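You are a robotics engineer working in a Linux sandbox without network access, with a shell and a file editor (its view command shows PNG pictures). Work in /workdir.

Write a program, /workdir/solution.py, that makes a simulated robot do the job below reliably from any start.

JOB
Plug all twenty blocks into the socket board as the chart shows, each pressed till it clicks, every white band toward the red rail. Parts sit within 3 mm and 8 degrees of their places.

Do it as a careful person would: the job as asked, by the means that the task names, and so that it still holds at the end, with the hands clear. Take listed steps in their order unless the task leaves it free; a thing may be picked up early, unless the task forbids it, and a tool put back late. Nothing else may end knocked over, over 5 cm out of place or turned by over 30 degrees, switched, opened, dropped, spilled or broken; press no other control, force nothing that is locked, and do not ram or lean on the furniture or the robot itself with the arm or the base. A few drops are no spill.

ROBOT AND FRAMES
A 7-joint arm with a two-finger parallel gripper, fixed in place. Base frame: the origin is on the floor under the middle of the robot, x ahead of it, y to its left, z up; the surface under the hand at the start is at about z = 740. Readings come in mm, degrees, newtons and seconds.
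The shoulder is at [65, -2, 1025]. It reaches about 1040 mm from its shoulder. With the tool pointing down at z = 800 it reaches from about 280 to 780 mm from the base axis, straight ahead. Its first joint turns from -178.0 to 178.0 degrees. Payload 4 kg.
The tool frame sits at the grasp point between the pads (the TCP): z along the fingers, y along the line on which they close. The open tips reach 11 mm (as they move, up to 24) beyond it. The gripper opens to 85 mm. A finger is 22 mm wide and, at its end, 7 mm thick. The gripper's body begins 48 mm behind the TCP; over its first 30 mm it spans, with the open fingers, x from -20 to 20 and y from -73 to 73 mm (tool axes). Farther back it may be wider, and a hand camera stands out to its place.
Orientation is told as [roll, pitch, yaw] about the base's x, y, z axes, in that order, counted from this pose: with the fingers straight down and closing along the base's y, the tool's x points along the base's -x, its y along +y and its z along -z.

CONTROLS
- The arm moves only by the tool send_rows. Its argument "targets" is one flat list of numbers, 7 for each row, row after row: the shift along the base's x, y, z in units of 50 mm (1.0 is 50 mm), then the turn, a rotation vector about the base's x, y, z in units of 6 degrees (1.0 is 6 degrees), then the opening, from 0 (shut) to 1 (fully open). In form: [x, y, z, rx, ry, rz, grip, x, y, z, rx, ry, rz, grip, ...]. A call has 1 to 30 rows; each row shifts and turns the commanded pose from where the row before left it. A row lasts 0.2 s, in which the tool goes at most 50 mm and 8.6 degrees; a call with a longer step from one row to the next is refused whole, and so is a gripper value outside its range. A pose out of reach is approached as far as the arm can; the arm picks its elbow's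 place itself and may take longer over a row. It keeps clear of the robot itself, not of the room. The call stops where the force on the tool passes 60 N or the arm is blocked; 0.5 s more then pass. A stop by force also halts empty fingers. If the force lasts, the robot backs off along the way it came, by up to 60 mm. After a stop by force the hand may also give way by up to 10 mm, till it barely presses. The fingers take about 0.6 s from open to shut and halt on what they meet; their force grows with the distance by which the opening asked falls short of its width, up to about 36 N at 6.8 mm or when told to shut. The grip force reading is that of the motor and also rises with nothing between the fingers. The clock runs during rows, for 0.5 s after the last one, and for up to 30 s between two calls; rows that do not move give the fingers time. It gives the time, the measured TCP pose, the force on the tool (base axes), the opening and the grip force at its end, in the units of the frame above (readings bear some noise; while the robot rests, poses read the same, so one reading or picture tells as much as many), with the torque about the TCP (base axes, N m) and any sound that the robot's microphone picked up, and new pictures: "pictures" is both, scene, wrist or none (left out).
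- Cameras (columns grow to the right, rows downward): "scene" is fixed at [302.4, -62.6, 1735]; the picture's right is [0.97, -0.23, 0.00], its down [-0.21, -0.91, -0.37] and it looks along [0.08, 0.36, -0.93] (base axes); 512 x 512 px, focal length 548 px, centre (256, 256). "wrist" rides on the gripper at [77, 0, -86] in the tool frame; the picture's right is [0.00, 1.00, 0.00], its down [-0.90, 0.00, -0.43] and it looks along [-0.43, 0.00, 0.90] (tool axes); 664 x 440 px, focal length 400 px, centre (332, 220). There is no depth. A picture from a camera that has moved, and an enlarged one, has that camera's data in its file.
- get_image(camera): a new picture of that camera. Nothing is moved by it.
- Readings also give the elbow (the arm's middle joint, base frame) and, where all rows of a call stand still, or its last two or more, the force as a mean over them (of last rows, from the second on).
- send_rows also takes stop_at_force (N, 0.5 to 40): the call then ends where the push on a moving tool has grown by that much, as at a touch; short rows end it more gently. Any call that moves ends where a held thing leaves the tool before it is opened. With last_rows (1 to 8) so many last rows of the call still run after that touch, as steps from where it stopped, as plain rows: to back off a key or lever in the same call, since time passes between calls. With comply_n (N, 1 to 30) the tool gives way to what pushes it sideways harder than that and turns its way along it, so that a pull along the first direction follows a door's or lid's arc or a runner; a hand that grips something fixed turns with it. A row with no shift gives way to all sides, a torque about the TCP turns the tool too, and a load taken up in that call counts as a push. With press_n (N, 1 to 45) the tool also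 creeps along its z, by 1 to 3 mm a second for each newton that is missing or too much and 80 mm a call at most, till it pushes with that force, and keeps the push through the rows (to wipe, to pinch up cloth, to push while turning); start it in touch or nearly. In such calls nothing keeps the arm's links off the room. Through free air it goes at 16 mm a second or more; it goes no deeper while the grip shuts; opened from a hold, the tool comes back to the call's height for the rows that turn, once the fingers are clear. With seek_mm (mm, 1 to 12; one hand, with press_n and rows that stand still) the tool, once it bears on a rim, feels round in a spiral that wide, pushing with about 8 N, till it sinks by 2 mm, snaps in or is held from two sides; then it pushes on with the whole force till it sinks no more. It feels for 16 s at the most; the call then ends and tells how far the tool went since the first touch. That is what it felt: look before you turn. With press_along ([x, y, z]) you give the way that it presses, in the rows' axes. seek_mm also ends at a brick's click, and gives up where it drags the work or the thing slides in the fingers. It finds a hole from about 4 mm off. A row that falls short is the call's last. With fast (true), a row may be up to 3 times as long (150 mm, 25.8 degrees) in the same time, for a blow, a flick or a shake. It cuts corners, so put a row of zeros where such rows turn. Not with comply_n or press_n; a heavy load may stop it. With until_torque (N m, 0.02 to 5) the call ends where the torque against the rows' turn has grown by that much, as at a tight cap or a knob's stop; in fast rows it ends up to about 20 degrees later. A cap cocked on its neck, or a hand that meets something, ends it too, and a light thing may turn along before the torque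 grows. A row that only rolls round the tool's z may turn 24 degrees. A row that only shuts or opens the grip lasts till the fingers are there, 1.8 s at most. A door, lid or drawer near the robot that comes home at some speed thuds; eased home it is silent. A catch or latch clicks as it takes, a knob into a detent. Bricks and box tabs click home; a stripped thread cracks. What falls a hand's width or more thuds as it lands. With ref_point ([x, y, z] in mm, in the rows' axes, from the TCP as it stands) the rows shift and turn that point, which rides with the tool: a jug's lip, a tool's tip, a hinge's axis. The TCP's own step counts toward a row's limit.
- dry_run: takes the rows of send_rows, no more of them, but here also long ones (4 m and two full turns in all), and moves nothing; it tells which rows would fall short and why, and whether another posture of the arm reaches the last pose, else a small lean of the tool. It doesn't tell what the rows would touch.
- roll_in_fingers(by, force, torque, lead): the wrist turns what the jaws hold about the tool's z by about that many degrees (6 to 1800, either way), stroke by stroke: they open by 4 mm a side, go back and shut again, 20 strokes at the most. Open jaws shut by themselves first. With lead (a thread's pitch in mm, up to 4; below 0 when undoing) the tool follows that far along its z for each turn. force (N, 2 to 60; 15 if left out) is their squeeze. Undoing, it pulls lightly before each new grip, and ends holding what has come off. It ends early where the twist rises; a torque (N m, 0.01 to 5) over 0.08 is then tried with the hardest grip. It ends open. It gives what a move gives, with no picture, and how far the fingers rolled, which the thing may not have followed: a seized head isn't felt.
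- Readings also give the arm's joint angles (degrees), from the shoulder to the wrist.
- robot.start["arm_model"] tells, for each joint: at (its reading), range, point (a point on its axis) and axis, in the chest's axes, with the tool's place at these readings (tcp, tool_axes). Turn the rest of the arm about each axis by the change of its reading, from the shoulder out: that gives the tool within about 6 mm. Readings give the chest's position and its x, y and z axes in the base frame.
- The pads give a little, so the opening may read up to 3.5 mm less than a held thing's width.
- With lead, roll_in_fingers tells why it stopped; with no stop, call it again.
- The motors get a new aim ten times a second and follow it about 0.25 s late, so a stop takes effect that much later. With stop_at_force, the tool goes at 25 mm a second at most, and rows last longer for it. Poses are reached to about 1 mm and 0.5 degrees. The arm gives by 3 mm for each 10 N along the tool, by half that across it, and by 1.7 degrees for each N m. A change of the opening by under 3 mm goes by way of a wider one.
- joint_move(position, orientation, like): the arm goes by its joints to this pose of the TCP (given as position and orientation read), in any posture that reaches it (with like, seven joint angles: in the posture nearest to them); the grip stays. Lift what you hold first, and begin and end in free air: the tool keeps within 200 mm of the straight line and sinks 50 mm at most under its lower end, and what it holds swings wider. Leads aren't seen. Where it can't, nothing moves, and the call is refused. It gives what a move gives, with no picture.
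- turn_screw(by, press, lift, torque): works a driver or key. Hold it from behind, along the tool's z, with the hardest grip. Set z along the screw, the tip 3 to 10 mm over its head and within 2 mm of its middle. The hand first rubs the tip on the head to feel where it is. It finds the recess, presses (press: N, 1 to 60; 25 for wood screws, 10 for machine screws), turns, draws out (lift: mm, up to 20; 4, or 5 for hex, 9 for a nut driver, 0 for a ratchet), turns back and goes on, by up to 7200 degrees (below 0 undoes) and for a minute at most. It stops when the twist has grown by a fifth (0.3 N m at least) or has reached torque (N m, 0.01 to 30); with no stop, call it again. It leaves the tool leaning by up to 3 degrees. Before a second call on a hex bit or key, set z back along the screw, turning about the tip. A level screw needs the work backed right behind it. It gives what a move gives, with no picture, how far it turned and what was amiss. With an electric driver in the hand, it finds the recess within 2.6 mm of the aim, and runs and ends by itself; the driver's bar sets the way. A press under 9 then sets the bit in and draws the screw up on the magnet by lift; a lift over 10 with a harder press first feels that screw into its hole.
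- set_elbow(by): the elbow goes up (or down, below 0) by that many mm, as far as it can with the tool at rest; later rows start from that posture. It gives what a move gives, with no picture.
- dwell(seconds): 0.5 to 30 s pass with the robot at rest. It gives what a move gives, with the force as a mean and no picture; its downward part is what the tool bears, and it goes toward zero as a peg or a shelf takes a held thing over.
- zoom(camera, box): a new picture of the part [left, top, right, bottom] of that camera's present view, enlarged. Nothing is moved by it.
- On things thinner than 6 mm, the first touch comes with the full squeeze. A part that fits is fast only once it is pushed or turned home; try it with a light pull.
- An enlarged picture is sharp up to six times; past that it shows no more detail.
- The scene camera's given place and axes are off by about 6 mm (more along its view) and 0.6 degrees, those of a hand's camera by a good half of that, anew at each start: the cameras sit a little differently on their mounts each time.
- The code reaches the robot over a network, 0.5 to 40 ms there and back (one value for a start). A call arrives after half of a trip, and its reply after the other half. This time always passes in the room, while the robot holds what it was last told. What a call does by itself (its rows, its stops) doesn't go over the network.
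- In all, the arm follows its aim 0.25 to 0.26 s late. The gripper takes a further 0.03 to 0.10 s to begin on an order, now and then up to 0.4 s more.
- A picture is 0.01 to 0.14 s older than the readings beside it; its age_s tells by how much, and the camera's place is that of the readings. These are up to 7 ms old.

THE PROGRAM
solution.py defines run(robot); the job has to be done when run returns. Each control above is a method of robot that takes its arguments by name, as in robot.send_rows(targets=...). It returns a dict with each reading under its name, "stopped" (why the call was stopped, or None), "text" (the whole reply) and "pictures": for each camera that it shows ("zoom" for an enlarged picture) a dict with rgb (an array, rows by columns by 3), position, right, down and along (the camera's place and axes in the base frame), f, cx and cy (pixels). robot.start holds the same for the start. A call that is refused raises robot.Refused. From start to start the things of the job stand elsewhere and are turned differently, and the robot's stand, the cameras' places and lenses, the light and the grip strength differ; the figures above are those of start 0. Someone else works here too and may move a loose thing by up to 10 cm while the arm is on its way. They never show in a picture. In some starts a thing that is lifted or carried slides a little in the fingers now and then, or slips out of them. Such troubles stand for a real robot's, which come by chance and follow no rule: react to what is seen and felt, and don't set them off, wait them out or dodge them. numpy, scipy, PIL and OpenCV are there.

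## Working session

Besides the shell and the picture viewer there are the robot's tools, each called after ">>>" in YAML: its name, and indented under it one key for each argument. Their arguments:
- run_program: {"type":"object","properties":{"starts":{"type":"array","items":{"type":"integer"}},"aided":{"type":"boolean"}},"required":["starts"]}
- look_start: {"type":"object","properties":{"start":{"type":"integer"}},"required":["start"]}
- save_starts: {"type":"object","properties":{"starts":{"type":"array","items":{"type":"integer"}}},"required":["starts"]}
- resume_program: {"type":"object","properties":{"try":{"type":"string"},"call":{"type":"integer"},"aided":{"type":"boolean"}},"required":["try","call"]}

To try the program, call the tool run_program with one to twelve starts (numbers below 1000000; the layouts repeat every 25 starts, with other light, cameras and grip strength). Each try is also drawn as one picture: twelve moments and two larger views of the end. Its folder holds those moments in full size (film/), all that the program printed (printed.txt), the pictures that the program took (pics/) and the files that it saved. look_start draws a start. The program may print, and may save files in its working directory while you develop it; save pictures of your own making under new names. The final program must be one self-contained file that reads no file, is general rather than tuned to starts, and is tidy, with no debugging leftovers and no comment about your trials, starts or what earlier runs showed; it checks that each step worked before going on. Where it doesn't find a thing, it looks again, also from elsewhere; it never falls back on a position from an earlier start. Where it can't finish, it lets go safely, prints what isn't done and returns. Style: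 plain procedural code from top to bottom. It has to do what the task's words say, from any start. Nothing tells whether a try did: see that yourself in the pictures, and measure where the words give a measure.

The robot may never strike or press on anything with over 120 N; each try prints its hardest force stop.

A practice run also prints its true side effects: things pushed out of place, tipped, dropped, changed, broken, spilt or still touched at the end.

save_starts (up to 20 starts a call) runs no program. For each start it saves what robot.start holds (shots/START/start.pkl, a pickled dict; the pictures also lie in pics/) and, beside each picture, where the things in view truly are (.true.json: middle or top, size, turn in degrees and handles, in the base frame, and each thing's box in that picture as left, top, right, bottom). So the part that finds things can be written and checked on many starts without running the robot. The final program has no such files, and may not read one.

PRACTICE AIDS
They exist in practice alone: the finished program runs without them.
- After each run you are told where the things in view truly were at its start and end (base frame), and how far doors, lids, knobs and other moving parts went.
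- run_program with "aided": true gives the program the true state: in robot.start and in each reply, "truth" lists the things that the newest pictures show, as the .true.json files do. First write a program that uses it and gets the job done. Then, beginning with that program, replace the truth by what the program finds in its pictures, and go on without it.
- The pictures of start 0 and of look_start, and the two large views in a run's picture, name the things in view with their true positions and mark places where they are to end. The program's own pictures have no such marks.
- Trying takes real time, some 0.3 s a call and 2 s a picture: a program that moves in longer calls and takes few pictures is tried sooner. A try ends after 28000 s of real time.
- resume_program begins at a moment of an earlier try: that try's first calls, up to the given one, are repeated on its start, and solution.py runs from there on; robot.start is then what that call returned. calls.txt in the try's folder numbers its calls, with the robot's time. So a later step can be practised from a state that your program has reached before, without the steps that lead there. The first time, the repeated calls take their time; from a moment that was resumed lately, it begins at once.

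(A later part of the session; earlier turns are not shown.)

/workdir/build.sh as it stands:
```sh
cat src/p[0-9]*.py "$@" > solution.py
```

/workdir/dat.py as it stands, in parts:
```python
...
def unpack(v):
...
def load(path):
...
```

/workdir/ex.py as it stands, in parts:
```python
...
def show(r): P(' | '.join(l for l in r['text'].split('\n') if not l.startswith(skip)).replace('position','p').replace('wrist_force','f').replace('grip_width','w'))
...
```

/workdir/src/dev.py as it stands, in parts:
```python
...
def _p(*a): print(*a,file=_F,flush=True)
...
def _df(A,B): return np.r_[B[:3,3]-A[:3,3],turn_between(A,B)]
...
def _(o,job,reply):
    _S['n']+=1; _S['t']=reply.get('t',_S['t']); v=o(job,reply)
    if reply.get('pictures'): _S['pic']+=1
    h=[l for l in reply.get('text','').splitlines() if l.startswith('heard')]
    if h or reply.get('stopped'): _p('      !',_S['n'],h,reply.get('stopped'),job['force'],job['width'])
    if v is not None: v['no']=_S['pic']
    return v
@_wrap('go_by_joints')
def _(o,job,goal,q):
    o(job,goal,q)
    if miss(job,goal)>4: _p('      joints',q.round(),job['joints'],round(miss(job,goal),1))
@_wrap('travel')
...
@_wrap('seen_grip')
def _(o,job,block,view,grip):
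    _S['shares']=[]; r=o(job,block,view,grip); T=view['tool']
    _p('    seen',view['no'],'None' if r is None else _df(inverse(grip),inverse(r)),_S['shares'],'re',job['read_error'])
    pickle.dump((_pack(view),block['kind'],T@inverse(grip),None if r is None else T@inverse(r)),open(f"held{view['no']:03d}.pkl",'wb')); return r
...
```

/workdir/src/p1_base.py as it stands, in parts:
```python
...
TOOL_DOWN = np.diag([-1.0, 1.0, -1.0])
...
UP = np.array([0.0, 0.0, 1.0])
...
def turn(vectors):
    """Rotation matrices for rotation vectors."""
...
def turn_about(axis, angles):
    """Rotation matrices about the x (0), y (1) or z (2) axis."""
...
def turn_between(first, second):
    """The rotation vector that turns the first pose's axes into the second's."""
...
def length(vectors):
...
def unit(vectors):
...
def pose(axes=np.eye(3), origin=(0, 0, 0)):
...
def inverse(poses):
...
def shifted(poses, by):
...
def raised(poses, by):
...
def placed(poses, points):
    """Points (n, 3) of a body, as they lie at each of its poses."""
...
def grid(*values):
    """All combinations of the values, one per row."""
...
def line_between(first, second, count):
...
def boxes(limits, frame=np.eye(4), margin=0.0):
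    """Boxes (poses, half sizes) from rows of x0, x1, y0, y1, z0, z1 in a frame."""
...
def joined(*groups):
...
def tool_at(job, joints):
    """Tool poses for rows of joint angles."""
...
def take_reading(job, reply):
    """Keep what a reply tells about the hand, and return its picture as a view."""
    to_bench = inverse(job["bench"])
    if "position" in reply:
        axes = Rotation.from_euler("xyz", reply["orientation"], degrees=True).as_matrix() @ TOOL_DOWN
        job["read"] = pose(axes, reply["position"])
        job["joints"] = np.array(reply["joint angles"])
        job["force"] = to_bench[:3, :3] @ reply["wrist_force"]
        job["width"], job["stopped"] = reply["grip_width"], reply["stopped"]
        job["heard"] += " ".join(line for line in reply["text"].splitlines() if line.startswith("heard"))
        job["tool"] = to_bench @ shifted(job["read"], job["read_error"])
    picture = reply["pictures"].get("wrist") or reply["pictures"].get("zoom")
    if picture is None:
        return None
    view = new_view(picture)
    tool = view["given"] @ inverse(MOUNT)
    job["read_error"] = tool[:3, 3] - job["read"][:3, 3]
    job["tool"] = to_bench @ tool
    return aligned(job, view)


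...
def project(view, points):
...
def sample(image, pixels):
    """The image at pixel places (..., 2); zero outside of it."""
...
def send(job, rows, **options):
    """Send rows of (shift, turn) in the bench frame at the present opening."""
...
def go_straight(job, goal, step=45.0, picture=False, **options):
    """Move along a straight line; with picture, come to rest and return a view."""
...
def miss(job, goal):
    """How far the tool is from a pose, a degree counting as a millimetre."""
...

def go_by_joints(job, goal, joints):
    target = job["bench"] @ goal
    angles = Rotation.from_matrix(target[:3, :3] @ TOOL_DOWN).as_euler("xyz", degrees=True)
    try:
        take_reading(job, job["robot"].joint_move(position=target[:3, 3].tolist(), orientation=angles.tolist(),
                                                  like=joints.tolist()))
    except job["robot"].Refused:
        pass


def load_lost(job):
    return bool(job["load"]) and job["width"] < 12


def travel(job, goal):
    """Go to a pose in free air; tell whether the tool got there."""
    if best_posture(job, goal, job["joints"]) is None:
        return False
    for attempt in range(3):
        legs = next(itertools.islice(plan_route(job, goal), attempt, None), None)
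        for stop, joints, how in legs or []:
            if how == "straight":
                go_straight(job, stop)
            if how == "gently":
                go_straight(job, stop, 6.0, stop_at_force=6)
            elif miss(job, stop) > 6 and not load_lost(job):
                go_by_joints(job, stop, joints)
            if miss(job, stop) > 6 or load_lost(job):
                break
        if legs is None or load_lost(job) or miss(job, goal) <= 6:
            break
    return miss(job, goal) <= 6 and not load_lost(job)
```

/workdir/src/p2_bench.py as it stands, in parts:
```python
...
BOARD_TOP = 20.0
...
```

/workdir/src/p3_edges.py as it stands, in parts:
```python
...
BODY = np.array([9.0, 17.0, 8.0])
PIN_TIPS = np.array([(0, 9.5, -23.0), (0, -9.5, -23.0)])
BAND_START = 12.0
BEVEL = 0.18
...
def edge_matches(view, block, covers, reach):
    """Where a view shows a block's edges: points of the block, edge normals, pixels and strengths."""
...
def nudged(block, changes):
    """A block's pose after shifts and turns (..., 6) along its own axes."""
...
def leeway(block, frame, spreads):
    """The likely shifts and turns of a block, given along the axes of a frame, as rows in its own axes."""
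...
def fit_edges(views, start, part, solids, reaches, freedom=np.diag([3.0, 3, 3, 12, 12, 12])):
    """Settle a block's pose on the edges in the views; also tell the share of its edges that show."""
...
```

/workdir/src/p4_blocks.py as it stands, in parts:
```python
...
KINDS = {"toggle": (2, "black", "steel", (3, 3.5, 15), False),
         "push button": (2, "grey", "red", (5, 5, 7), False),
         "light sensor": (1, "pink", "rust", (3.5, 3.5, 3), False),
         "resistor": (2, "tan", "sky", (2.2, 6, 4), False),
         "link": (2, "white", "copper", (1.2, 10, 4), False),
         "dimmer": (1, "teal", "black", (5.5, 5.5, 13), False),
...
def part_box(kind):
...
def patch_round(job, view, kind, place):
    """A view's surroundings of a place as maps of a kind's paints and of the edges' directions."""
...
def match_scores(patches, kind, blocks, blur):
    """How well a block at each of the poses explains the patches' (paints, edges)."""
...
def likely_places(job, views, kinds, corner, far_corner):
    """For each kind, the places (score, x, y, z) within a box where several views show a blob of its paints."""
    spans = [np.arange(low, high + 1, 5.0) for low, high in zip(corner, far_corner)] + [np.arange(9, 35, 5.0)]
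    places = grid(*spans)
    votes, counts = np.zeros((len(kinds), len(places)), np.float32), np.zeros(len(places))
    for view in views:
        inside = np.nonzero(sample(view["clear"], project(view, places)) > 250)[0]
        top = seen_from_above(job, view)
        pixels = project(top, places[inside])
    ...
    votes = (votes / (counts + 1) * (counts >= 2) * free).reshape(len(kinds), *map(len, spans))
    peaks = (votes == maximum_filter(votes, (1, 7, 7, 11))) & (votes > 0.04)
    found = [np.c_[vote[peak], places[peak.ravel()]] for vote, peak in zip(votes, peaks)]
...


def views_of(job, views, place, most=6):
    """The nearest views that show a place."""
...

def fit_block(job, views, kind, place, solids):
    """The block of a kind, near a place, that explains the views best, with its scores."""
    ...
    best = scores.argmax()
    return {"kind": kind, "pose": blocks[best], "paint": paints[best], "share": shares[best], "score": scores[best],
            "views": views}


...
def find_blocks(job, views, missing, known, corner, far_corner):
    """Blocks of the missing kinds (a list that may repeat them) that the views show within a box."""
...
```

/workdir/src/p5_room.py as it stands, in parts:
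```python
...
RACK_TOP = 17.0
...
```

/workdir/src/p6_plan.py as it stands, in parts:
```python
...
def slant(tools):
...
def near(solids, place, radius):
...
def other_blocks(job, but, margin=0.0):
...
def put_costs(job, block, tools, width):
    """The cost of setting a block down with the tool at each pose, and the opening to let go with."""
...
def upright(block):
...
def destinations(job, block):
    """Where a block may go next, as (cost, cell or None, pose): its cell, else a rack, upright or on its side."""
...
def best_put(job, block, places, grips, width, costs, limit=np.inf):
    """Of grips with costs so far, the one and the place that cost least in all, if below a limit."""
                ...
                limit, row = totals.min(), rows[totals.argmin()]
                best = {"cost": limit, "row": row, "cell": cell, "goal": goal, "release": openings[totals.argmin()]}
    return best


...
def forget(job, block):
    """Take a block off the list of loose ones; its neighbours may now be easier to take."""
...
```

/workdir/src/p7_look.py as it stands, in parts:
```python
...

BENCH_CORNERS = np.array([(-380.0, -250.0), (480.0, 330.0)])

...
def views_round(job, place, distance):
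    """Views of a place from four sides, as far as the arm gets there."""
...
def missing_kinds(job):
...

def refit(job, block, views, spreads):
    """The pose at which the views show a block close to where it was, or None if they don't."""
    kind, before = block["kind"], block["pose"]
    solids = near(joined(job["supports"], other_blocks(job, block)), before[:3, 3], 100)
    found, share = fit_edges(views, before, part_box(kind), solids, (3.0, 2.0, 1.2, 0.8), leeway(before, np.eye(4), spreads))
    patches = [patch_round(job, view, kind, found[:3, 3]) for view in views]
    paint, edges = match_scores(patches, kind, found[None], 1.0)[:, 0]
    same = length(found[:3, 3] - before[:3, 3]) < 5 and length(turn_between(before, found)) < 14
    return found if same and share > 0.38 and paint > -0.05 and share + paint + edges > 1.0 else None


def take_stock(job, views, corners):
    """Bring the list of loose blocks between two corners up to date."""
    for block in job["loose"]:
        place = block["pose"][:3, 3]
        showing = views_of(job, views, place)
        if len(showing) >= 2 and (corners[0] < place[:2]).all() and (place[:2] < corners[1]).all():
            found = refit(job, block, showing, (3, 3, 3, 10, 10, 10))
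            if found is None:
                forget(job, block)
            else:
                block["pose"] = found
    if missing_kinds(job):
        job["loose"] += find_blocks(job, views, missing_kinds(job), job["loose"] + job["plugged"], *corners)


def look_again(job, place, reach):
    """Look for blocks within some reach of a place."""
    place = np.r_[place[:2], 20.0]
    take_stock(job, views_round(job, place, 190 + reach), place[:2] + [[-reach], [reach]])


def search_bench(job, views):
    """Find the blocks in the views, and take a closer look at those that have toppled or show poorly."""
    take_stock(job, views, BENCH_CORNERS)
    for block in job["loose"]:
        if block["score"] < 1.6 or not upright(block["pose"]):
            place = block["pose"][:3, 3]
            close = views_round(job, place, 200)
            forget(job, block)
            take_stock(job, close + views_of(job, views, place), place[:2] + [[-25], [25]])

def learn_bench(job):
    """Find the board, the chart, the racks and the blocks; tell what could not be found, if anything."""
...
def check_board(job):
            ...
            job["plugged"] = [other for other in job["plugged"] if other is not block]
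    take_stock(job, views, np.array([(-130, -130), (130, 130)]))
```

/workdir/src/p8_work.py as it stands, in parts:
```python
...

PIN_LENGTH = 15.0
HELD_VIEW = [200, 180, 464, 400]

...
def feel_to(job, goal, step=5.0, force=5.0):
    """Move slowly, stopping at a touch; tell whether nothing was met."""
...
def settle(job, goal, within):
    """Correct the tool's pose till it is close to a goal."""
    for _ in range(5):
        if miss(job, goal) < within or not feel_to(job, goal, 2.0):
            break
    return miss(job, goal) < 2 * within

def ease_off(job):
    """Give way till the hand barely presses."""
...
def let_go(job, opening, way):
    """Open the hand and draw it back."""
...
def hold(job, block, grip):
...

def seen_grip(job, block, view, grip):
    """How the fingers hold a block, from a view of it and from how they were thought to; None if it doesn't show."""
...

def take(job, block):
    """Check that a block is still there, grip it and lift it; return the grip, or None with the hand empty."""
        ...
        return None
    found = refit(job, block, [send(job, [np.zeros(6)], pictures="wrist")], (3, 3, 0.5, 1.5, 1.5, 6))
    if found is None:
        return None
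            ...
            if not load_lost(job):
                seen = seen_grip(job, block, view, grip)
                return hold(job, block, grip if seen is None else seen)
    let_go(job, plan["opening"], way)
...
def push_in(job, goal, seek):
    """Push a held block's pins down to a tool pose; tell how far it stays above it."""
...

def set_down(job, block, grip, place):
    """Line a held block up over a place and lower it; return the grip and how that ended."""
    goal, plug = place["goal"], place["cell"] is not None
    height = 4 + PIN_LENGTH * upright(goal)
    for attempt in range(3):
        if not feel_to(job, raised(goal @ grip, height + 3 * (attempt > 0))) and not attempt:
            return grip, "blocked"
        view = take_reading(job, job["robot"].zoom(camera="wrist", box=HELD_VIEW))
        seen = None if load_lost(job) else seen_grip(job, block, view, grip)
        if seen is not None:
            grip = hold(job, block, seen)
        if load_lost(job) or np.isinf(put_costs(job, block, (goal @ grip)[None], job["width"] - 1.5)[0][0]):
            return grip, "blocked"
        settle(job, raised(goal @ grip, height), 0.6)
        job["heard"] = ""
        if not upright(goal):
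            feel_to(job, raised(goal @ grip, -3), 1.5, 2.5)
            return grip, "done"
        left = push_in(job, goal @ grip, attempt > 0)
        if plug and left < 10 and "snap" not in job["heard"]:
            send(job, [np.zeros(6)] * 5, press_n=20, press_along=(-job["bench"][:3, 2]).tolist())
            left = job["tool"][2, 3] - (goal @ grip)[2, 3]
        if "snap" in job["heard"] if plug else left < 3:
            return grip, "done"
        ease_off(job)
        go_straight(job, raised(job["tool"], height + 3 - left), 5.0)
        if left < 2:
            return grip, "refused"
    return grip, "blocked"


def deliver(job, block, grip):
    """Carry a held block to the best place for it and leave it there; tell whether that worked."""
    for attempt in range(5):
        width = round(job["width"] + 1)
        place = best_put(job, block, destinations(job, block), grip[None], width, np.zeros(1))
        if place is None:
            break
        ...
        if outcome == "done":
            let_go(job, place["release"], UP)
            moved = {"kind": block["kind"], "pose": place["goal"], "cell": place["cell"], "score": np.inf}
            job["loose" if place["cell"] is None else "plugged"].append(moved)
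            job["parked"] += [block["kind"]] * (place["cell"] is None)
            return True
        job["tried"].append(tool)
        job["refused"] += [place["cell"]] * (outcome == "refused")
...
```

View /workdir/v/m.png

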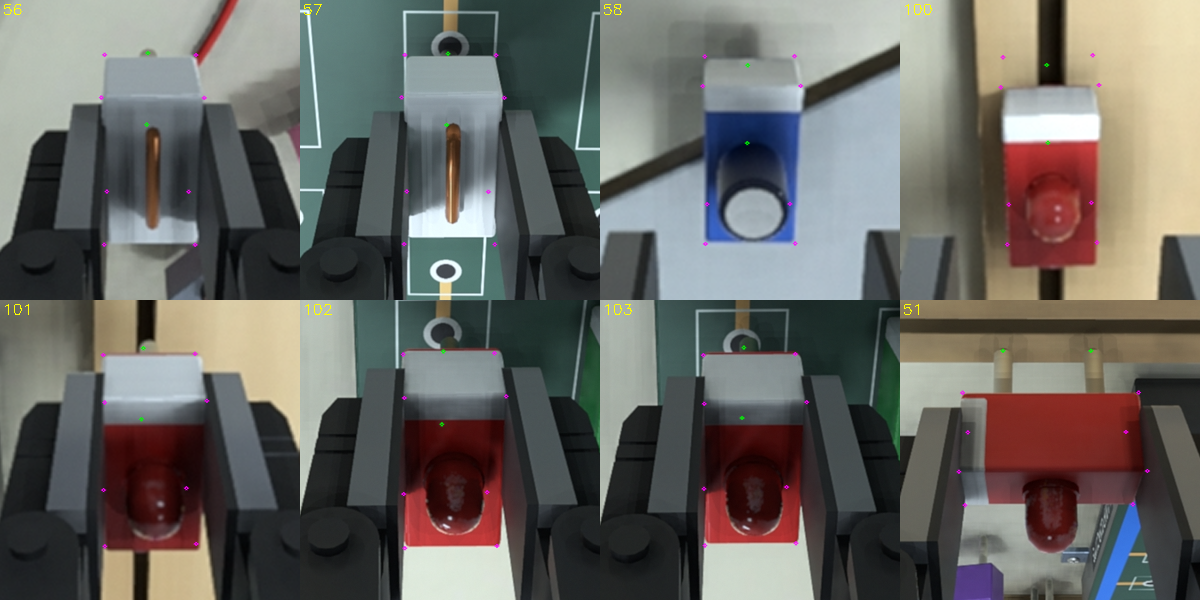

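```bash
cd /workdir; cat > h2.py <<'E'
from f6 import *
import re,solution
d='012_start0'
job=pickle.load(open(f'runs/{d}/job.pkl','rb'))
log=open(f'runs/{d}/log.txt').read()
for m in re.finditer(r'seen (\d+) [^\n]*\n(?:      [^\n]*\n)*    push  \[[^\n]*left (\S+) ',log):
    n,left=int(m[1]),float(m[2])
    v,kind,a,b=pickle.load(open(f'runs/{d}/held{n:03d}.pkl','rb')); v=unpack(v); v['clear']=np.full(v['rgb'].shape[:2],255,np.uint8)
    o=[]
    for dz in (0,-3,-6):
        g=raised(a,dz)
        f,s=fit_edges([v],g,part_box(kind),boxes([]),(2,1.2,0.8,0.6),leeway(g,v['tool'],(6,2,6,2,12,2)))
        pts,nr,fd,st=edge_matches(v,f,(f@part_box(kind)[0],part_box(kind)[1]),0.6)
        off=np.sum((project(v,placed(f,pts))-fd)*nr,-1)/(v['f']/length(f[:3,3]-v['camera'][:3,3]))
        tip=placed(f,PIN_TIPS).mean(0)-placed(b,PIN_TIPS).mean(0)
        o.append(f"{tip.round(1)} {s:.2f} {np.mean(st*np.exp(-(off/.25)**2)):.2f}")
    print(n,kind[:8].ljust(8),v['rgb'].shape[:2],f'{slant(v["tool"]):.0f}','left',left,' | '.join(o))
E
python h2.py
```

```text
50 red lamp (440, 664) 29 left 14.2 [ 1.1  0.  -0.6] 0.91 0.83 | [-2.8 -0.3 -1.9] 0.43 0.33 | [-3.7 -0.2 -5.7] 0.63 0.55
54 power re (440, 664) 62 left -0.6 [ 0.2 -0.  -0.6] 0.93 0.84 | [ 0.3 -0.  -0.8] 0.93 0.84 | [-1.4 -0.3 -2.7] 0.60 0.46
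57 link     (440, 664) 1 left 3.3 [ 0.1 -0.5 -2.4] 0.82 0.64 | [ 0.1 -0.7 -2.7] 0.82 0.65 | [ 0.2 -3.4 -4.4] 0.81 0.60
69 capacito (440, 664) 30 left -0.6 [-0.4  0.1 -0.1] 0.91 0.77 | [ 1.9  0.5 -2.3] 0.43 0.30 | [ 0.6  0.3 -6.6] 0.57 0.47
72 green la (440, 664) 1 left -0.6 [ 0.2 -2.6 -2.2] 0.82 0.73 | [ 0.2  2.4 -2.4] 0.76 0.64 | [ 0.1  2.4 -4. ] 0.71 0.56
75 toggle   (440, 664) 3 left 3.6 [ 0.2  0.  -3.4] 0.83 0.65 | [ 0.1 -0.8 -4.4] 0.87 0.69 | [ 0.2 -1.8 -4.2] 0.87 0.69
78 resistor (440, 664) 0 left 0.0 [ 0.1 -0.6 -0.6] 0.90 0.83 | [-0.1  3.6 -2.1] 0.75 0.62 | [-0.1  4.3 -5.3] 0.69 0.58
81 light se (440, 664) 1 left 0.2 [-0.   0.1  0.1] 0.87 0.73 | [ 0.1  0.5 -3.1] 0.74 0.58 | [ 0.   4.6 -3.7] 0.76 0.63
84 bulb     (440, 664) 1 left -0.4 [0.  0.1 0.2] 0.83 0.66 | [-0.   1.3 -2.4] 0.79 0.62 | [-0.1  4.  -3.8] 0.80 0.69
87 diode    (440, 664) 2 left -0.3 [ 0.  -0.4 -0.4] 0.81 0.69 | [ 0.3 -2.2 -1.8] 0.80 0.69 | [ 0.3  0.5 -3.6] 0.69 0.59
90 power re (440, 664) 1 left 0.1 [ 0.1 -0.7 -0.7] 0.80 0.60 | [ 0.1 -3.6 -2.3] 0.89 0.70 | [ 0.2  3.4 -3.8] 0.79 0.68
93 resistor (440, 664) 2 left 2.4 [ 0.1  0.3 -1.6] 0.70 0.57 | [ 0.1 -2.1 -2. ] 0.87 0.71 | [ 0.1 -3.9 -3. ] 0.88 0.72
96 buzzer   (440, 664) 1 left 0.2 [ 0.1 -0.8 -0.7] 0.78 0.65 | [-0.1  2.2 -3.2] 0.76 0.61 | [-0.2  1.3 -4.2] 0.70 0.63
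99 link     (440, 664) 10 left 0.1 [0.  0.3 0.4] 0.89 0.73 | [0.  0.2 0.2] 0.88 0.73 | [ 0.2 -0.4 -4.5] 0.66 0.56
102 red lamp (440, 664) 3 left 11.4 [-0.1  3.4  2.8] 0.89 0.74 | [-0.1  5.6  0.3] 0.78 0.62 | [ 0.   7.5 -3.9] 0.66 0.51
106 dimmer   (440, 664) 3 left 0.0 [-0.   0.1 -1.2] 0.87 0.66 | [-0.1  0.6 -3.3] 0.88 0.75 | [-0.1  1.  -4.1] 0.81 0.68
109 push but (440, 664) 1 left 2.8 [ 0.  -0.4 -0.7] 0.82 0.63 | [ 0.3 -1.9 -3. ] 0.84 0.71 | [ 0.3 -2.2 -3.3] 0.80 0.71
112 yellow l (440, 664) 1 left 0.7 [ 0.5 -1.5 -1.2] 0.81 0.66 | [ 0.2  4.6 -3.3] 0.86 0.71 | [ 0.2  3.1 -4.6] 0.75 0.60
115 push but (440, 664) 0 left 0.2 [-0.1  0.3  0.3] 0.84 0.69 | [-0.1  0.6 -3.2] 0.74 0.59 | [-0.   3.1 -4.9] 0.66 0.51
118 toggle   (440, 664) 1 left -0.2 [ 0.2 -0.5 -1.8] 0.87 0.75 | [ 0.2 -1.1 -3.1] 0.84 0.76 | [-0.1  3.6 -4.7] 0.80 0.65
121 diode    (440, 664) 17 left 0.7 [ 0.  -0.7 -0.4] 0.73 0.62 | [-0.1  0.6 -3.1] 0.73 0.55 | [ 0.1  2.7 -4.5] 0.63 0.51
```

```bash
cd /workdir; cat > src/t1.py <<'E'

import pickle
np.set_printoptions(suppress=True,linewidth=200,precision=1)
def run(robot):
    job=pickle.load(open('/workdir/runs/012_start0/job.pkl','rb')); job['robot']=robot
    job['opening']=0
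    take_reading(job,robot.send_rows(targets=[0,0,0,0,0,0,0]))
    print(job['joints'],job['tool'][:3,3],job['width'])
    for q in ([33,33,0,111,-38,50,-49],[33,27,0,108,-34,58,-56],[33,27,0,108,-34,58,50],[33,33,0,111,-38,50,-49]):
        q=np.array(q,float); goal=tool_at(job,q[None])[0]; target=job['bench']@goal
        part=np.linspace(0,1,11)[:,None]; print('path',tool_at(job,(1-part)*job['joints']+part*q)[::2,:3,3].round().tolist())
        angles = Rotation.from_matrix(target[:3, :3] @ TOOL_DOWN).as_euler("xyz", degrees=True)
        try:
            r=robot.joint_move(position=target[:3, 3].tolist(), orientation=angles.tolist(), like=q.tolist()); take_reading(job,r); print('OK',job['joints'],r['text'][:200])
        except robot.Refused as e: print('REF',e)
E
sh build.sh src/t1.py; sed -n '119,130p' runs/012_start0/calls.txt | tr '\n' ';'
```

```text
119 225.9 s send_rows;120 226.6 s send_rows;121 228.5 s send_rows;122 229.7 s send_rows;123 231.6 s send_rows;124 232.6 s send_rows;125 233.6 s send_rows;126 234.9 s send_rows;127 236.0 s send_rows;128 237.3 s send_rows;129 244.5 s joint_move;130 247.0 s send_rows;
```

>>> resume_program:
  try: "runs/012_start0"
  call: 123

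```text
start 0: the program ran to its end; ended at 247 s after 5 calls; force stops 0; side effects: circuit red is still touched; picture: runs/013_start0/film.png
truly, at the start (base frame, mm): toggle block middle [650.0, 241.0, 763.0], turned -86.0 degrees; resistor block middle [625.0, 169.0, 758.0], turned -42.0 degrees; diode block middle [351.0, 457.0, 758.0], turned 138.0 degrees; red lamp block middle [322.0, 103.0, 749.0], turned 24.0 degrees; push button block middle [384.0, 158.0, 759.0], turned -158.0 degrees; link block middle [582.0, 12.0, 757.0], turned -19.0 degrees; power resistor block middle [90.0, 319.0, 749.0], turned 131.0 degrees; green lamp block middle [588.0, 369.0, 761.0], turned 19.0 degrees; toggle block middle [277.0, 584.0, 763.0], turned 44.0 degrees; dimmer block middle [425.0, 529.0, 762.0], turned 34.0 degrees; resistor block middle [565.0, 161.0, 758.0], turned 52.0 degrees; yellow lamp block middle [101.0, 371.0, 761.0], turned 127.0 degrees; push button block middle [589.0, 117.0, 759.0], turned -62.0 degrees; diode block middle [303.0, 184.0, 758.0], turned 151.0 degrees; link block middle [230.0, 247.0, 757.0], turned -155.0 degrees; buzzer block middle [158.0, 450.0, 760.0], turned 129.0 degrees
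truly, at the end (base frame, mm): toggle block middle [650.0, 241.0, 763.0], turned -86.0 degrees; resistor block middle [625.0, 169.0, 758.0], turned -42.0 degrees; diode block middle [351.0, 457.0, 758.0], turned 138.0 degrees; red lamp block middle [289.0, 339.0, 830.0], turned -44.0 degrees; push button block middle [384.0, 158.0, 759.0], turned -158.0 degrees; link block middle [582.0, 12.0, 757.0], turned -19.0 degrees; power resistor block middle [90.0, 319.0, 749.0], turned 131.0 degrees; green lamp block middle [588.0, 369.0, 761.0], turned 19.0 degrees; toggle block middle [277.0, 584.0, 763.0], turned 44.0 degrees; dimmer block middle [425.0, 529.0, 762.0], turned 34.0 degrees; resistor block middle [565.0, 161.0, 758.0], turned 52.0 degrees; yellow lamp block middle [101.0, 371.0, 761.0], turned 127.0 degrees; push button block middle [589.0, 117.0, 759.0], turned -62.0 degrees; diode block middle [303.0, 184.0, 758.0], turned 151.0 degrees; link block middle [230.0, 247.0, 757.0], turned -155.0 degrees; light sensor block middle [532.0, 77.0, 757.0], turned 100.0 degrees
[ 28.8  53.9  -3.6 101.5 -62.2  66.2 153.3] [-158.7  -18.7   92.1] 34.0
path [[-158.0, -18.0, 92.0], [-144.0, -33.0, 93.0], [-127.0, -46.0, 95.0], [-108.0, -56.0, 99.0], [-88.0, -64.0, 105.0], [-67.0, -70.0, 113.0]]
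REF it found no way there; nothing moved
path [[-158.0, -18.0, 92.0], [-144.0, -32.0, 106.0], [-129.0, -45.0, 121.0], [-110.0, -56.0, 135.0], [-90.0, -66.0, 151.0], [-68.0, -74.0, 168.0]]
REF it found no way there; nothing moved
path [[-158.0, -18.0, 92.0], [-144.0, -32.0, 106.0], [-129.0, -45.0, 121.0], [-110.0, -56.0, 135.0], [-90.0, -66.0, 151.0], [-68.0, -74.0, 168.0]]
OK [ 34.8  26.9   2.8 108.1 -35.2  58.8  51.7] t: 241.3
position: [294.9, 327.4, 907.8]
orientation: [-28.6, 6.9, -120.1]
wrist_force: [-0.3, 0.5, -0.6]
wrist_torque: [0.0, -0.03, 0.03]
grip_width: 34.0
gripper_force: 35.8
joint angles: [34.8, 26.
path [[-67.0, -75.0, 168.0], [-67.0, -73.0, 157.0], [-67.0, -72.0, 146.0], [-67.0, -71.0, 135.0], [-67.0, -71.0, 124.0], [-67.0, -70.0, 113.0]]
OK [ 33.   32.9   0.3 111.1 -38.2  50.  -48.5] t: 247.1
position: [299.2, 329.0, 852.7]
orientation: [0.2, -29.0, 135.6]
wrist_force: [-0.5, -0.1, -0.2]
wrist_torque: [-0.01, -0.02, -0.01]
grip_width: 34.0
gripper_force: 35.9
joint angles: [33.0,
```

```bash
cd /workdir; python - <<'E'
p=open('src/p1_base.py').read()
old=p[p.index("def go_by_joints"):p.index("def load_lost")]
new='''def go_by_joints(job, joints):
    """Go to a posture by the joints, in parts where one of them has far to turn."""
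    start = job["joints"]
    count = int(np.abs(joints - start).max() / 130) + 1
    for posture in np.linspace(start, joints, count + 1)[1:]:
        target = job["bench"] @ tool_at(job, posture[None])[0]
        angles = Rotation.from_matrix(target[:3, :3] @ TOOL_DOWN).as_euler("xyz", degrees=True)
        try:
            take_reading(job, job["robot"].joint_move(position=target[:3, 3].tolist(), orientation=angles.tolist(),
                                                      like=posture.tolist()))
        except job["robot"].Refused:
            return
        if load_lost(job):
            return


'''
p=p.replace(old,new).replace("go_by_joints(job, stop, joints)","go_by_joints(job, joints)")
p=p.replace('''    job["read_error"] = tool[:3, 3] - job["read"][:3, 3]
''','''    job["read_error"] += 0.3 * (tool[:3, 3] - job["read"][:3, 3] - job["read_error"])
''')
open('src/p1_base.py','w').write(p)

p=open('src/p8_work.py').read()
old=p[p.index("def seen_grip"):p.index("def take(")]
new='''def cross_lines(kind, axis):
    """A block's edges and band borders along one of its axes: their middles and the faces beside them."""
    signs = np.insert(grid((-1, 1), (-1, 1)), axis, 0, 1)
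    points = signs * (BODY - BEVEL)
    if KINDS[kind][4] and axis != 1:
        sides = signs[signs[:, 1] > 0] * (1, 0, 1)
        return np.vstack([points, sides * BODY + (0, BAND_START, 0)]), np.vstack([signs, sides])
    return points, signs


def edge_profile(view, width):
    """For each direction in the plane between the pads, how much of an edge runs there from pad to pad."""
    angles = np.arange(5.0, 65.0, 0.04)
    eye = placed(inverse(view["tool"]), view["camera"][None, :3, 3])[0]
    ways = np.c_[-np.sin(np.radians(angles)), 0 * angles, np.cos(np.radians(angles))]
    points = eye * (1, 0, 1) + 130 * ways[:, None] + np.linspace(-0.45, 0.45, 24)[:, None] * (0, width, 0)
    colours = sample(view["rgb"].astype(np.float32), project(view, placed(view["tool"], points.reshape(-1, 3))))
    colours = np.log(colours.reshape(len(angles), 6, 4, 3).mean(2) + 15)
    rise = 5 * gaussian_filter(colours, (2, 0, 0), order=(1, 0, 0))
    slope = length(rise) + length(rise - rise.mean(2, keepdims=True))
    peaks = (slope == maximum_filter(slope, (7, 1))) * slope ** 2 / (slope ** 2 + 0.07 ** 2)
    spread = np.exp(-(np.arange(-9, 10) / 4.0) ** 2)
    return angles, np.max([np.roll(peaks, shift - 9, 0) * part for shift, part in enumerate(spread)], 0).mean(1)


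def seen_grip(job, block, view, grip, trust):
    """How the fingers hold a block, from a view of it; None if it doesn't show.

    The trust is in the grip known so far: how little (mm) the block may have shifted sideways and downward.
    """
    kind, tool = block["kind"], view["tool"]
    axis = np.abs(grip[:3, 1]).argmax()
    points, signs = cross_lines(kind, axis)
    angles, profile = edge_profile(view, 2 * BODY[axis])
    held, eye = inverse(grip), placed(inverse(tool), view["camera"][None, :3, 3])[0]
    along = unit((held[:3, 3] - eye) * (1, 0, 1))
    shifts = grid(np.arange(-14, 14.1, 0.2), np.arange(-12, 12.1, 0.75)) @ [np.cross(along, (0, 1, 0)), along]
    moved = shifts @ tool[:3, :3].T
    doubt = (0.25 * np.log1p((length(moved[:, :2]) / trust[0]) ** 2)
             + 0.25 * np.log1p((moved[:, 2] / np.where(moved[:, 2] < 0, trust[1], min(trust))) ** 2))
    best = (-np.inf, 0.0, held)
    for angle in 3 * np.sinh(np.arange(-3.6, 3.7, 0.1)):
        turned = pose(turn_about(1, angle) @ held[:3, :3], held[:3, 3])
        local_eye = placed(inverse(turned), eye[None])[0]
        facing = np.where(signs == 0, -1, (signs * local_eye - BODY) / length(local_eye))
        weights = np.clip(facing.max(1) / 0.2, 0, 1)
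        ways = placed(turned, points) + shifts[:, None] - eye
        shown = np.interp(np.degrees(np.arctan2(-ways[..., 0], ways[..., 2])), angles, profile) @ weights
        scores = shown - 0.5 * weights.sum() - doubt - 0.25 * np.log1p((angle / (2 * trust[0])) ** 2)
        if scores.max() > best[0]:
            best = (scores.max(), shown[scores.argmax()] / weights.sum(), shifted(turned, shifts[scores.argmax()]))
    view["clear"][3:-3, 3:-3] = 255
    skew = (1.0 if axis == 0 else 3.0) * trust[0]
    found, share = fit_edges([view], tool @ best[2], part_box(kind), boxes([]), (1.5, 1.0, 0.6),
                             leeway(tool @ best[2], tool, (0.15, 1, 0.15, skew, 0.3, skew)))
    return inverse(found) @ tool if best[1] > 0.45 and share > 0.35 else None


'''
p=p.replace(old,new)
open('src/p8_work.py','w').write(p)
E
sh build.sh; cat > h2.py <<'E'
from h1 import *
import re,solution
d=sys.argv[1]
job=pickle.load(open(f'runs/{d}/job.pkl','rb'))
log=open(f'runs/{d}/log.txt').read()
left={int(m[1]):float(m[2]) for m in re.finditer(r'seen (\d+) [^\n]*\n(?:      [^\n]*\n)*    push  \[[^\n]*left (\S+) ',log)}
fe=solution.fit_edges; ims=[]
def f2(*a):
    r=fe(*a); f2.s=r[1]; f2.b=sys._getframe(1).f_locals['best']; return r
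solution.fit_edges=f2
for f in sorted(glob.glob(f'runs/{d}/held*.pkl')):
    n=int(f[-7:-4])
    v,kind,a,b=pickle.load(open(f,'rb')); v=unpack(v); v['clear']=np.full(v['rgb'].shape[:2],255,np.uint8)
    T=v['tool']
    if v['f']<500: g0=inverse(a)@T
    t0=time.time(); g=seen_grip(job,dict(kind=kind),v,g0,(0.7,3))
    B=None if g is None else T@inverse(g); A=T@inverse(g0)
    print(n,kind[:8].ljust(8),'zoom' if v['f']>500 else '    ',f'{slant(T):.0f}',None if g is None else (np.r_[B[:3,3]-A[:3,3],turn_between(inverse(g0),inverse(g))].round(1)),f'{f2.b[0]:.2f} {f2.b[1]:.2f} {f2.s:.2f}','left',None if n not in left else round(left[n]+(B[2,3]-b[2,3] if g is not None else 99),1),f'{time.time()-t0:.2f}')
E
python h2.py 012_start0
```

```text
46 red lamp      8 [-0.1 -0.4  0.4  0.3  0.  -0.3] 0.12 0.59 0.66 left None 0.13
47 red lamp zoom 11 [-0.2 -0.2 -2.3  0.3  1.2 -0.3] 0.51 0.77 0.85 left None 0.13
49 red lamp      59 [-0.6  0.  -1.4  0.1  0.6  0.2] 0.45 0.73 0.72 left None 0.13
50 red lamp zoom 29 [ 0.  -0.1  0.  -0.1  2.3  0.1] 0.80 0.87 0.89 left 15.0 0.14
51 red lamp zoom 29 [ 0.  -0.1  0.  -0.1  2.3  0.1] 0.64 0.82 0.90 left None 0.13
53 power re      28 [ 0.2 -0.1 -0.3  0.4 -1.2 -0.2] 0.41 0.69 0.79 left None 0.12
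54 power re zoom 62 [ 0.2 -0.2  0.1  0.3 -0.6 -0.1] 0.56 0.71 0.87 left 0.5 0.13
56 link          0 [ 0.1  0.2  0.1 -0.1  0.   0.1] 0.68 0.73 0.75 left None 0.14
57 link     zoom 1 [-0.1  0.1 -2.9  0.   1.9 -0.1] 0.62 0.85 0.83 left 0.9 0.14
65 capacito      9 [-0.1  0.2  0.1  0.3 -0.3  0.1] 0.55 0.69 0.73 left None 0.13
66 capacito zoom 8 [-0.5 -0.2 -0.5  0.5  2.3 -0.2] 0.38 0.77 0.85 left None 0.13
68 capacito      60 [ 0.9 -0.1 -0.4  0.2  0.3  0.1] 0.62 0.79 0.90 left None 0.13
69 capacito zoom 30 [ 0.2  0.  -0.4 -0.1  0.3  0. ] 0.66 0.73 0.86 left -0.1 0.13
71 green la      0 [ 0.3 -0.6  0.4 -0.   1.6  0. ] 0.85 0.80 0.77 left None 0.19
72 green la zoom 1 [-0.1 -1.7 -0.7 -0.   0.3 -0. ] 0.48 0.75 0.80 left -1.2 0.19
74 toggle        2 [-0.1  0.  -0.9 -0.1  0.3  0.2] 0.59 0.71 0.80 left None 0.14
75 toggle   zoom 3 [ 0.   0.2 -5.5  0.   0.9 -0.1] 0.56 0.85 0.83 left -0.5 0.14
77 resistor      1 [-0.1  1.5 -0.8  0.   1.6  0. ] 0.23 0.79 0.82 left None 0.14
78 resistor zoom 0 [-0.  -0.6  0.5 -0.   1.6 -0. ] 0.76 0.90 0.88 left 1.2 0.14
80 light se      1 [-0.6 -0.9 -1.1  0.   0.3 -0. ] 0.49 0.77 0.82 left None 0.14
81 light se zoom 1 [ 0.  -0.   0.   0.1  1.2 -0.1] 0.97 0.87 0.84 left 0.5 0.14
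83 bulb          1 [-0.6 -0.  -0.5  0.   1.2 -0.1] 0.26 0.68 0.80 left None 0.14
84 bulb     zoom 1 [-0.  -0.2  0.1  0.   0.9 -0.1] 0.57 0.73 0.82 left -0.2 0.14
86 diode         1 [ 0.1  0.5 -0.6  0.   0.6 -0. ] 0.75 0.72 0.75 left None 0.18
87 diode    zoom 2 [ 0.2 -1.  -1.1  0.  -0.6  0.1] 0.84 0.80 0.80 left -0.6 0.19
89 power re      2 [ 0.2 -0.7 -1.4  0.   0.3  0. ] 0.13 0.62 0.74 left None 0.14
90 power re zoom 1 [-0.  -0.3 -0.7  0.   0.3 -0. ] 0.69 0.75 0.79 left 0.0 0.14
92 resistor      1 [ 0.5 -0.3 -0.3  0.1  1.2 -0.1] 0.43 0.73 0.77 left None 0.14
93 resistor zoom 2 [ 0.   0.7 -3.4  0.   0.  -0. ] 0.83 0.90 0.87 left 0.3 0.14
95 buzzer        1 [-0.3  0.3 -0.7 -0.   3.1  0. ] 0.38 0.72 0.75 left None 0.19
96 buzzer   zoom 1 [ 0.2 -0.3 -0.7  0.   2.3  0. ] 0.68 0.76 0.71 left -0.1 0.19
98 link          8 [ 0.4 -0.1 -0.2 -0.1 -3.1  0.1] 0.46 0.82 0.81 left None 0.14
99 link     zoom 10 [ 0.1  0.5 -0.2  0.  -1.2 -0. ] 0.65 0.80 0.87 left -0.3 0.14
101 red lamp      0 [-0.3  8.3 -2.4 -0.   0.3  0. ] 0.32 0.92 0.88 left None 0.19
102 red lamp zoom 3 [ 0.4 -7.9 -1.6  0.   0.3  0. ] 0.18 0.87 0.89 left 15.1 0.19
103 red lamp zoom 3 [ 0.4  0.2 -5.5  0.   0.3 -0. ] 0.08 0.63 0.70 left None 0.19
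105 dimmer        1 [ 1.2 -0.3 -1.   0.   2.7  0. ] 0.14 0.80 0.82 left None 0.14
106 dimmer   zoom 3 [-0.1 -0.5 -0.6 -0.  -1.2  0.1] 0.26 0.67 0.82 left -0.7 0.14
108 push but      1 [-0.6  0.1 -0.5  0.   0.3 -0. ] 0.56 0.74 0.72 left None 0.14
109 push but zoom 1 [ 0.1  0.1 -2.8 -0.   1.6 -0. ] 0.89 0.92 0.83 left 0.9 0.14
111 yellow l      1 [ 0.2  0.3 -0.7 -0.   0.9  0.1] 0.75 0.72 0.71 left None 0.19
112 yellow l zoom 1 [ 0.2 -0.3 -0.7  0.  -0.3  0. ] 0.69 0.69 0.73 left 0.1 0.19
114 push but      1 [-0.3 -0.9 -2.1 -0.   0.   0.1] 0.57 0.81 0.82 left None 0.14
115 push but zoom 0 [ 0.2 -0.1 -0.8  0.1 -0.6 -0.1] 0.99 0.85 0.82 left -0.1 0.14
117 toggle        2 [-0.   0.1 -2.7  0.   1.2  0. ] 1.02 0.94 0.87 left None 0.13
118 toggle   zoom 1 [ 0.1  0.3 -2.1 -0.  -2.7  0. ] 0.61 0.87 0.89 left -1.4 0.13
120 diode         15 [-0.3  0.7 -0.3  0.   2.3  0.1] 0.78 0.82 0.73 left None 0.19
121 diode    zoom 17 [ 0.1 -0.7 -0.3  0.   1.9 -0. ] 0.62 0.77 0.74 left 0.5 0.19
```

```bash
cd /workdir; python - <<'E'
p=open('src/p8_work.py').read()
p=p.replace("spread = np.exp(-(np.arange(-9, 10) / 4.0) ** 2)","spread = np.exp(-(np.arange(-12, 13) / 5.5) ** 2)").replace("shift - 9, 0)","shift - 12, 0)")
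p=p.replace('''    for _ in range(5):
        if miss(job, goal) < within or not feel_to(job, goal, 2.0):
            break
''','''    for _ in range(4):
        off = miss(job, goal)
        if off < within or not feel_to(job, line_between(job["tool"], goal, 10)[6 if off < 1.5 else 9], 2.0):
            break
''')
p=p.replace('''    found = refit(job, block, [send(job, [np.zeros(6)], pictures="wrist")], (3, 3, 0.5, 1.5, 1.5, 6))
''','''    spreads = (3, 3, 0.1, 0.2, 0.2, 6) if np.abs(block["pose"][2, :3]).max() > 0.9999 else (2, 2, 0.7, 2, 2, 3)
    found = refit(job, block, [send(job, [np.zeros(6)], pictures="wrist")], spreads)
''')
p=p.replace('''                seen = seen_grip(job, block, view, grip)
''','''                seen = seen_grip(job, block, view, grip, (0.7 if plan["span"] == plan["width"] else 3, 3))
''')
old=p[p.index("def set_down"):p.index("def deliver")]
new='''def set_down(job, block, grip, place):
    """Line a held block up over a place and lower it; return the grip and how that ended."""
    goal, plug = place["goal"], place["cell"] is not None
    height, trust = 4 + PIN_LENGTH * upright(goal), (0.7, 3)
    if not feel_to(job, raised(goal @ grip, height + 2)):
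        return grip, "blocked"
    for attempt in range(3):
        view = take_reading(job, job["robot"].zoom(camera="wrist", box=HELD_VIEW))
        seen = None if load_lost(job) else seen_grip(job, block, view, grip, trust)
        if seen is not None:
            grip = hold(job, block, seen)
        if load_lost(job) or np.isinf(put_costs(job, block, (goal @ grip)[None], place["width"])[0][0]):
            return grip, "blocked"
        settle(job, raised(goal @ grip, height), 0.7)
        job["heard"] = ""
        if not upright(goal):
            feel_to(job, raised(job["tool"], -height - 3), 1.5, 2.5)
            return grip, "done"
        left = push_in(job, goal @ grip, attempt > 0)
        if plug and left < 9 and "snap" not in job["heard"]:
            send(job, [np.zeros(6)] * 5, press_n=20, press_along=(-job["bench"][:3, 2]).tolist())
            left = job["tool"][2, 3] - (goal @ grip)[2, 3]
        if "snap" in job["heard"] if plug else left < 5:
            return grip, "done"
        if abs(left - PIN_LENGTH) < 6:
            grip, trust = inverse(raised(job["tool"] @ inverse(grip), PIN_LENGTH - left)) @ job["tool"], (3, 0.7)
        ease_off(job)
        go_straight(job, raised(job["tool"], (goal @ grip)[2, 3] + height + 2 - job["tool"][2, 3]), 5.0)
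        if left < 2:
            return grip, "refused"
    return grip, "blocked"


'''
p=p.replace(old,new)
p=p.replace('''        width = round(job["width"] + 1)
        place = best_put(job, block, destinations(job, block), grip[None], width, np.zeros(1))
''','''        place = best_put(job, block, destinations(job, block), grip[None], round(job["width"]), np.zeros(1))
''')
p=p.replace('''            let_go(job, place["release"], UP)
            moved = {"kind": block["kind"], "pose": place["goal"], "cell": place["cell"], "score": np.inf}
            job["loose" if place["cell"] is None else "plugged"].append(moved)
            job["parked"] += [block["kind"]] * (place["cell"] is None)
            return True
''','''            if place["cell"] is None:
                spot = np.r_[(job["tool"] @ inverse(grip))[:2, 3], place["goal"][2, 3]]
                job["loose"].append({"kind": block["kind"], "pose": pose(place["goal"][:3, :3], spot)})
                job["parked"].append(block["kind"])
            else:
                job["plugged"].append({"kind": block["kind"], "pose": place["goal"], "cell": place["cell"]})
            let_go(job, place["release"], UP)
            return True
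''')
open('src/p8_work.py','w').write(p)

p=open('src/p6_plan.py').read()
p=p.replace('''best = {"cost": limit, "row": row, "cell": cell, "goal": goal, "release": openings[totals.argmin()]}''','''best = {"cost": limit, "row": row, "width": width, "cell": cell, "goal": goal,
                        "release": openings[totals.argmin()]}''')
open('src/p6_plan.py','w').write(p)

p=open('src/p4_blocks.py').read()
p=p.replace('''def fit_block(''','''def levelled(block):
    """A pose that all but rests on a face or on its pins, made to rest just so."""
    axis = np.abs(block[2, :3]).argmax()
    if abs(block[2, axis]) < np.cos(np.radians(3.5)):
        return block
    axes = turn(np.degrees(np.cross(block[:3, axis] * np.sign(block[2, axis]), UP))) @ block[:3, :3]
    heights = np.add.outer((0, RACK_TOP, BOARD_TOP), (BODY[axis], BODY[axis] + PIN_LENGTH * (axis == 2))).ravel()
    rise = heights[np.abs(heights - block[2, 3]).argmin()] - block[2, 3]
    return raised(pose(axes, block[:3, 3]), rise if abs(rise) < 1.3 else 0.0)


def fit_block(''')
p=p.replace('''return {"kind": kind, "pose": blocks[best], "paint": paints[best], "share": shares[best], "score": scores[best],
            "views": views}''','''return {"kind": kind, "pose": levelled(blocks[best]), "paint": paints[best], "share": shares[best],
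            "score": scores[best]}''')
p=p.replace("for low, high in zip(corner, far_corner)] + [np.arange(9, 35, 5.0)]","for low, high in zip(corner, far_corner)]")
p=p.replace("maximum_filter(votes, (1, 7, 7, 11))","maximum_filter(votes, (1, 7, 7, 9))")
open('src/p4_blocks.py','w').write(p)
p=open('src/p3_edges.py').read()
p=p.replace("PIN_TIPS =","PIN_LENGTH = 15.0\nPIN_TIPS =")
open('src/p3_edges.py','w').write(p)
p=open('src/p8_work.py').read()
p=p.replace("PIN_LENGTH = 15.0\n","")
open('src/p8_work.py','w').write(p)

p=open('src/p7_look.py').read()
p=p.replace("BENCH_CORNERS = np.array([(-380.0, -250.0), (480.0, 330.0)])","BENCH_CORNERS = np.array([(-380.0, -250.0, 9.0), (480.0, 330.0, 39.0)])")
old=p[p.index("def refit"):p.index("def learn_bench")]
new='''def refit(job, block, views, spreads):
    """The pose at which the views show a block close to where it was, or None if they don't."""
    kind, before = block["kind"], block["pose"]
    solids = near(joined(job["supports"], other_blocks(job, block)), before[:3, 3], 100)
    patches = [patch_round(job, view, kind, before[:3, 3]) for view in views]
    moves = grid(np.arange(-8, 9), np.arange(-8, 9), [0], [0], [0], (-8, -4, 0, 4, 8))
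    guesses = nudged(before, moves @ leeway(before, np.eye(4), np.ones(6)))
    guess = guesses[(match_scores(patches, kind, guesses, 1.0).sum(0) - 0.02 * length(moves)).argmax()]
    found, share = fit_edges(views, guess, part_box(kind), solids, (1.6, 1.2, 0.8), leeway(guess, np.eye(4), spreads))
    paint, edges = match_scores(patches, kind, found[None], 1.0)[:, 0]
    same = length(found[:3, 3] - before[:3, 3]) < 5 and length(turn_between(before, found)) < 10
    return found if same and share > 0.38 and paint > -0.05 and share + paint + edges > 1.0 else None


def take_stock(job, views, corners):
    """Bring the list of loose blocks between two corners up to date."""
    for block in job["loose"]:
        place = block["pose"][:3, 3]
        showing = views_of(job, views, place)
        if len(showing) >= 2 and (corners[0, :2] < place[:2]).all() and (place[:2] < corners[1, :2]).all():
            found = refit(job, block, showing, (3, 3, 3, 10, 10, 10))
            if found is None:
                forget(job, block)
            else:
                block["pose"] = levelled(found)
    if missing_kinds(job):
        job["loose"] += find_blocks(job, views, missing_kinds(job), job["loose"] + job["plugged"], *corners)


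def corners_round(place, reach):
    return np.c_[place[:2] + [[-reach], [reach]], (9, 59)]


def look_again(job, place, reach):
    """Look for blocks within some reach of a place."""
    take_stock(job, views_round(job, np.r_[place[:2], 20.0], 190 + reach), corners_round(place, reach))


def search_bench(job, views):
    """Find the blocks in the views, and take a closer look at those that have toppled or show poorly."""
    known = list(job["loose"])
    take_stock(job, views, BENCH_CORNERS)
    for block in [block for block in job["loose"] if not any(block is other for other in known)]:
        if block["score"] < 1.5 or not upright(block["pose"]):
            place = block["pose"][:3, 3]
            forget(job, block)
            take_stock(job, views_round(job, place, 200) + views_of(job, views, place), corners_round(place, 25))


'''
p=p.replace(old,new)
p=p.replace("take_stock(job, views, np.array([(-130, -130), (130, 130)]))","take_stock(job, views, corners_round(np.zeros(2), 130))")
open('src/p7_look.py','w').write(p)
d=open('src/dev.py').read()
d=d.replace('''def _(o,job,goal,q):
    o(job,goal,q)
    if miss(job,goal)>4:''','''def _(o,job,q):
    o(job,q); goal=tool_at(job,q[None])[0]
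    if miss(job,goal)>4:''')
d=d.replace('''def _(o,job,block,view,grip):
    _S['shares']=[]; r=o(job,block,view,grip); T=view['tool']
    _p('    seen',view['no'],'None' if r is None else _df(inverse(grip),inverse(r)),_S['shares'],'re',job['read_error'])''','''def _(o,job,block,view,grip,trust):
    _S['shares']=[]; r=o(job,block,view,grip,trust); T=view['tool']
    _p('    seen',view['no'],'None' if r is None else _df(T@inverse(grip),T@inverse(r)),_S['shares'],trust)''')
d=d.replace("reply.get('stopped'),job['force']","(reply.get('stopped') or '')[:70],job['force']")
open('src/dev.py','w').write(d)
E
cat > rep.py <<'E'
import sys,glob,re
for f in sorted(glob.glob(f'runs/{sys.argv[1]}_*/log.txt')):
    L=open(f).read().splitlines(); print('==',f.split('/')[1], open(f.replace('log.txt','printed.txt')).read().strip()[:200])
    mv=''; out=[]
    for i,l in enumerate(L):
        if l.startswith('MOVE'): mv=l; shown=False; continue
        if l.startswith('bench') and 'wanted True' in l and "'solar kit'" in l and l.count(' t0 y')==3: continue
        if re.search(r'FAILED|SEEK|BLOCKED|REFUSED|LAY|EXCEPTION|NOT FOUND|CHECKED|None s|seen \d+ None|^bench|heard: (?!snap)|60 N|blocked',l) or (l.startswith('CHECK ') and not l.endswith('20 loose []')):
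            if mv and not shown and not l.startswith('CHECK'): out.append(re.sub(r' +',' ',mv.split(' call')[0])); shown=True
            out.append('    '+re.sub(r' +',' ',l.strip())[:150])
    print('\n'.join(out), '| moves',sum(l.startswith('MOVE') for l in L))
E
sh build.sh src/dev.py
```

```text
(no output)
```

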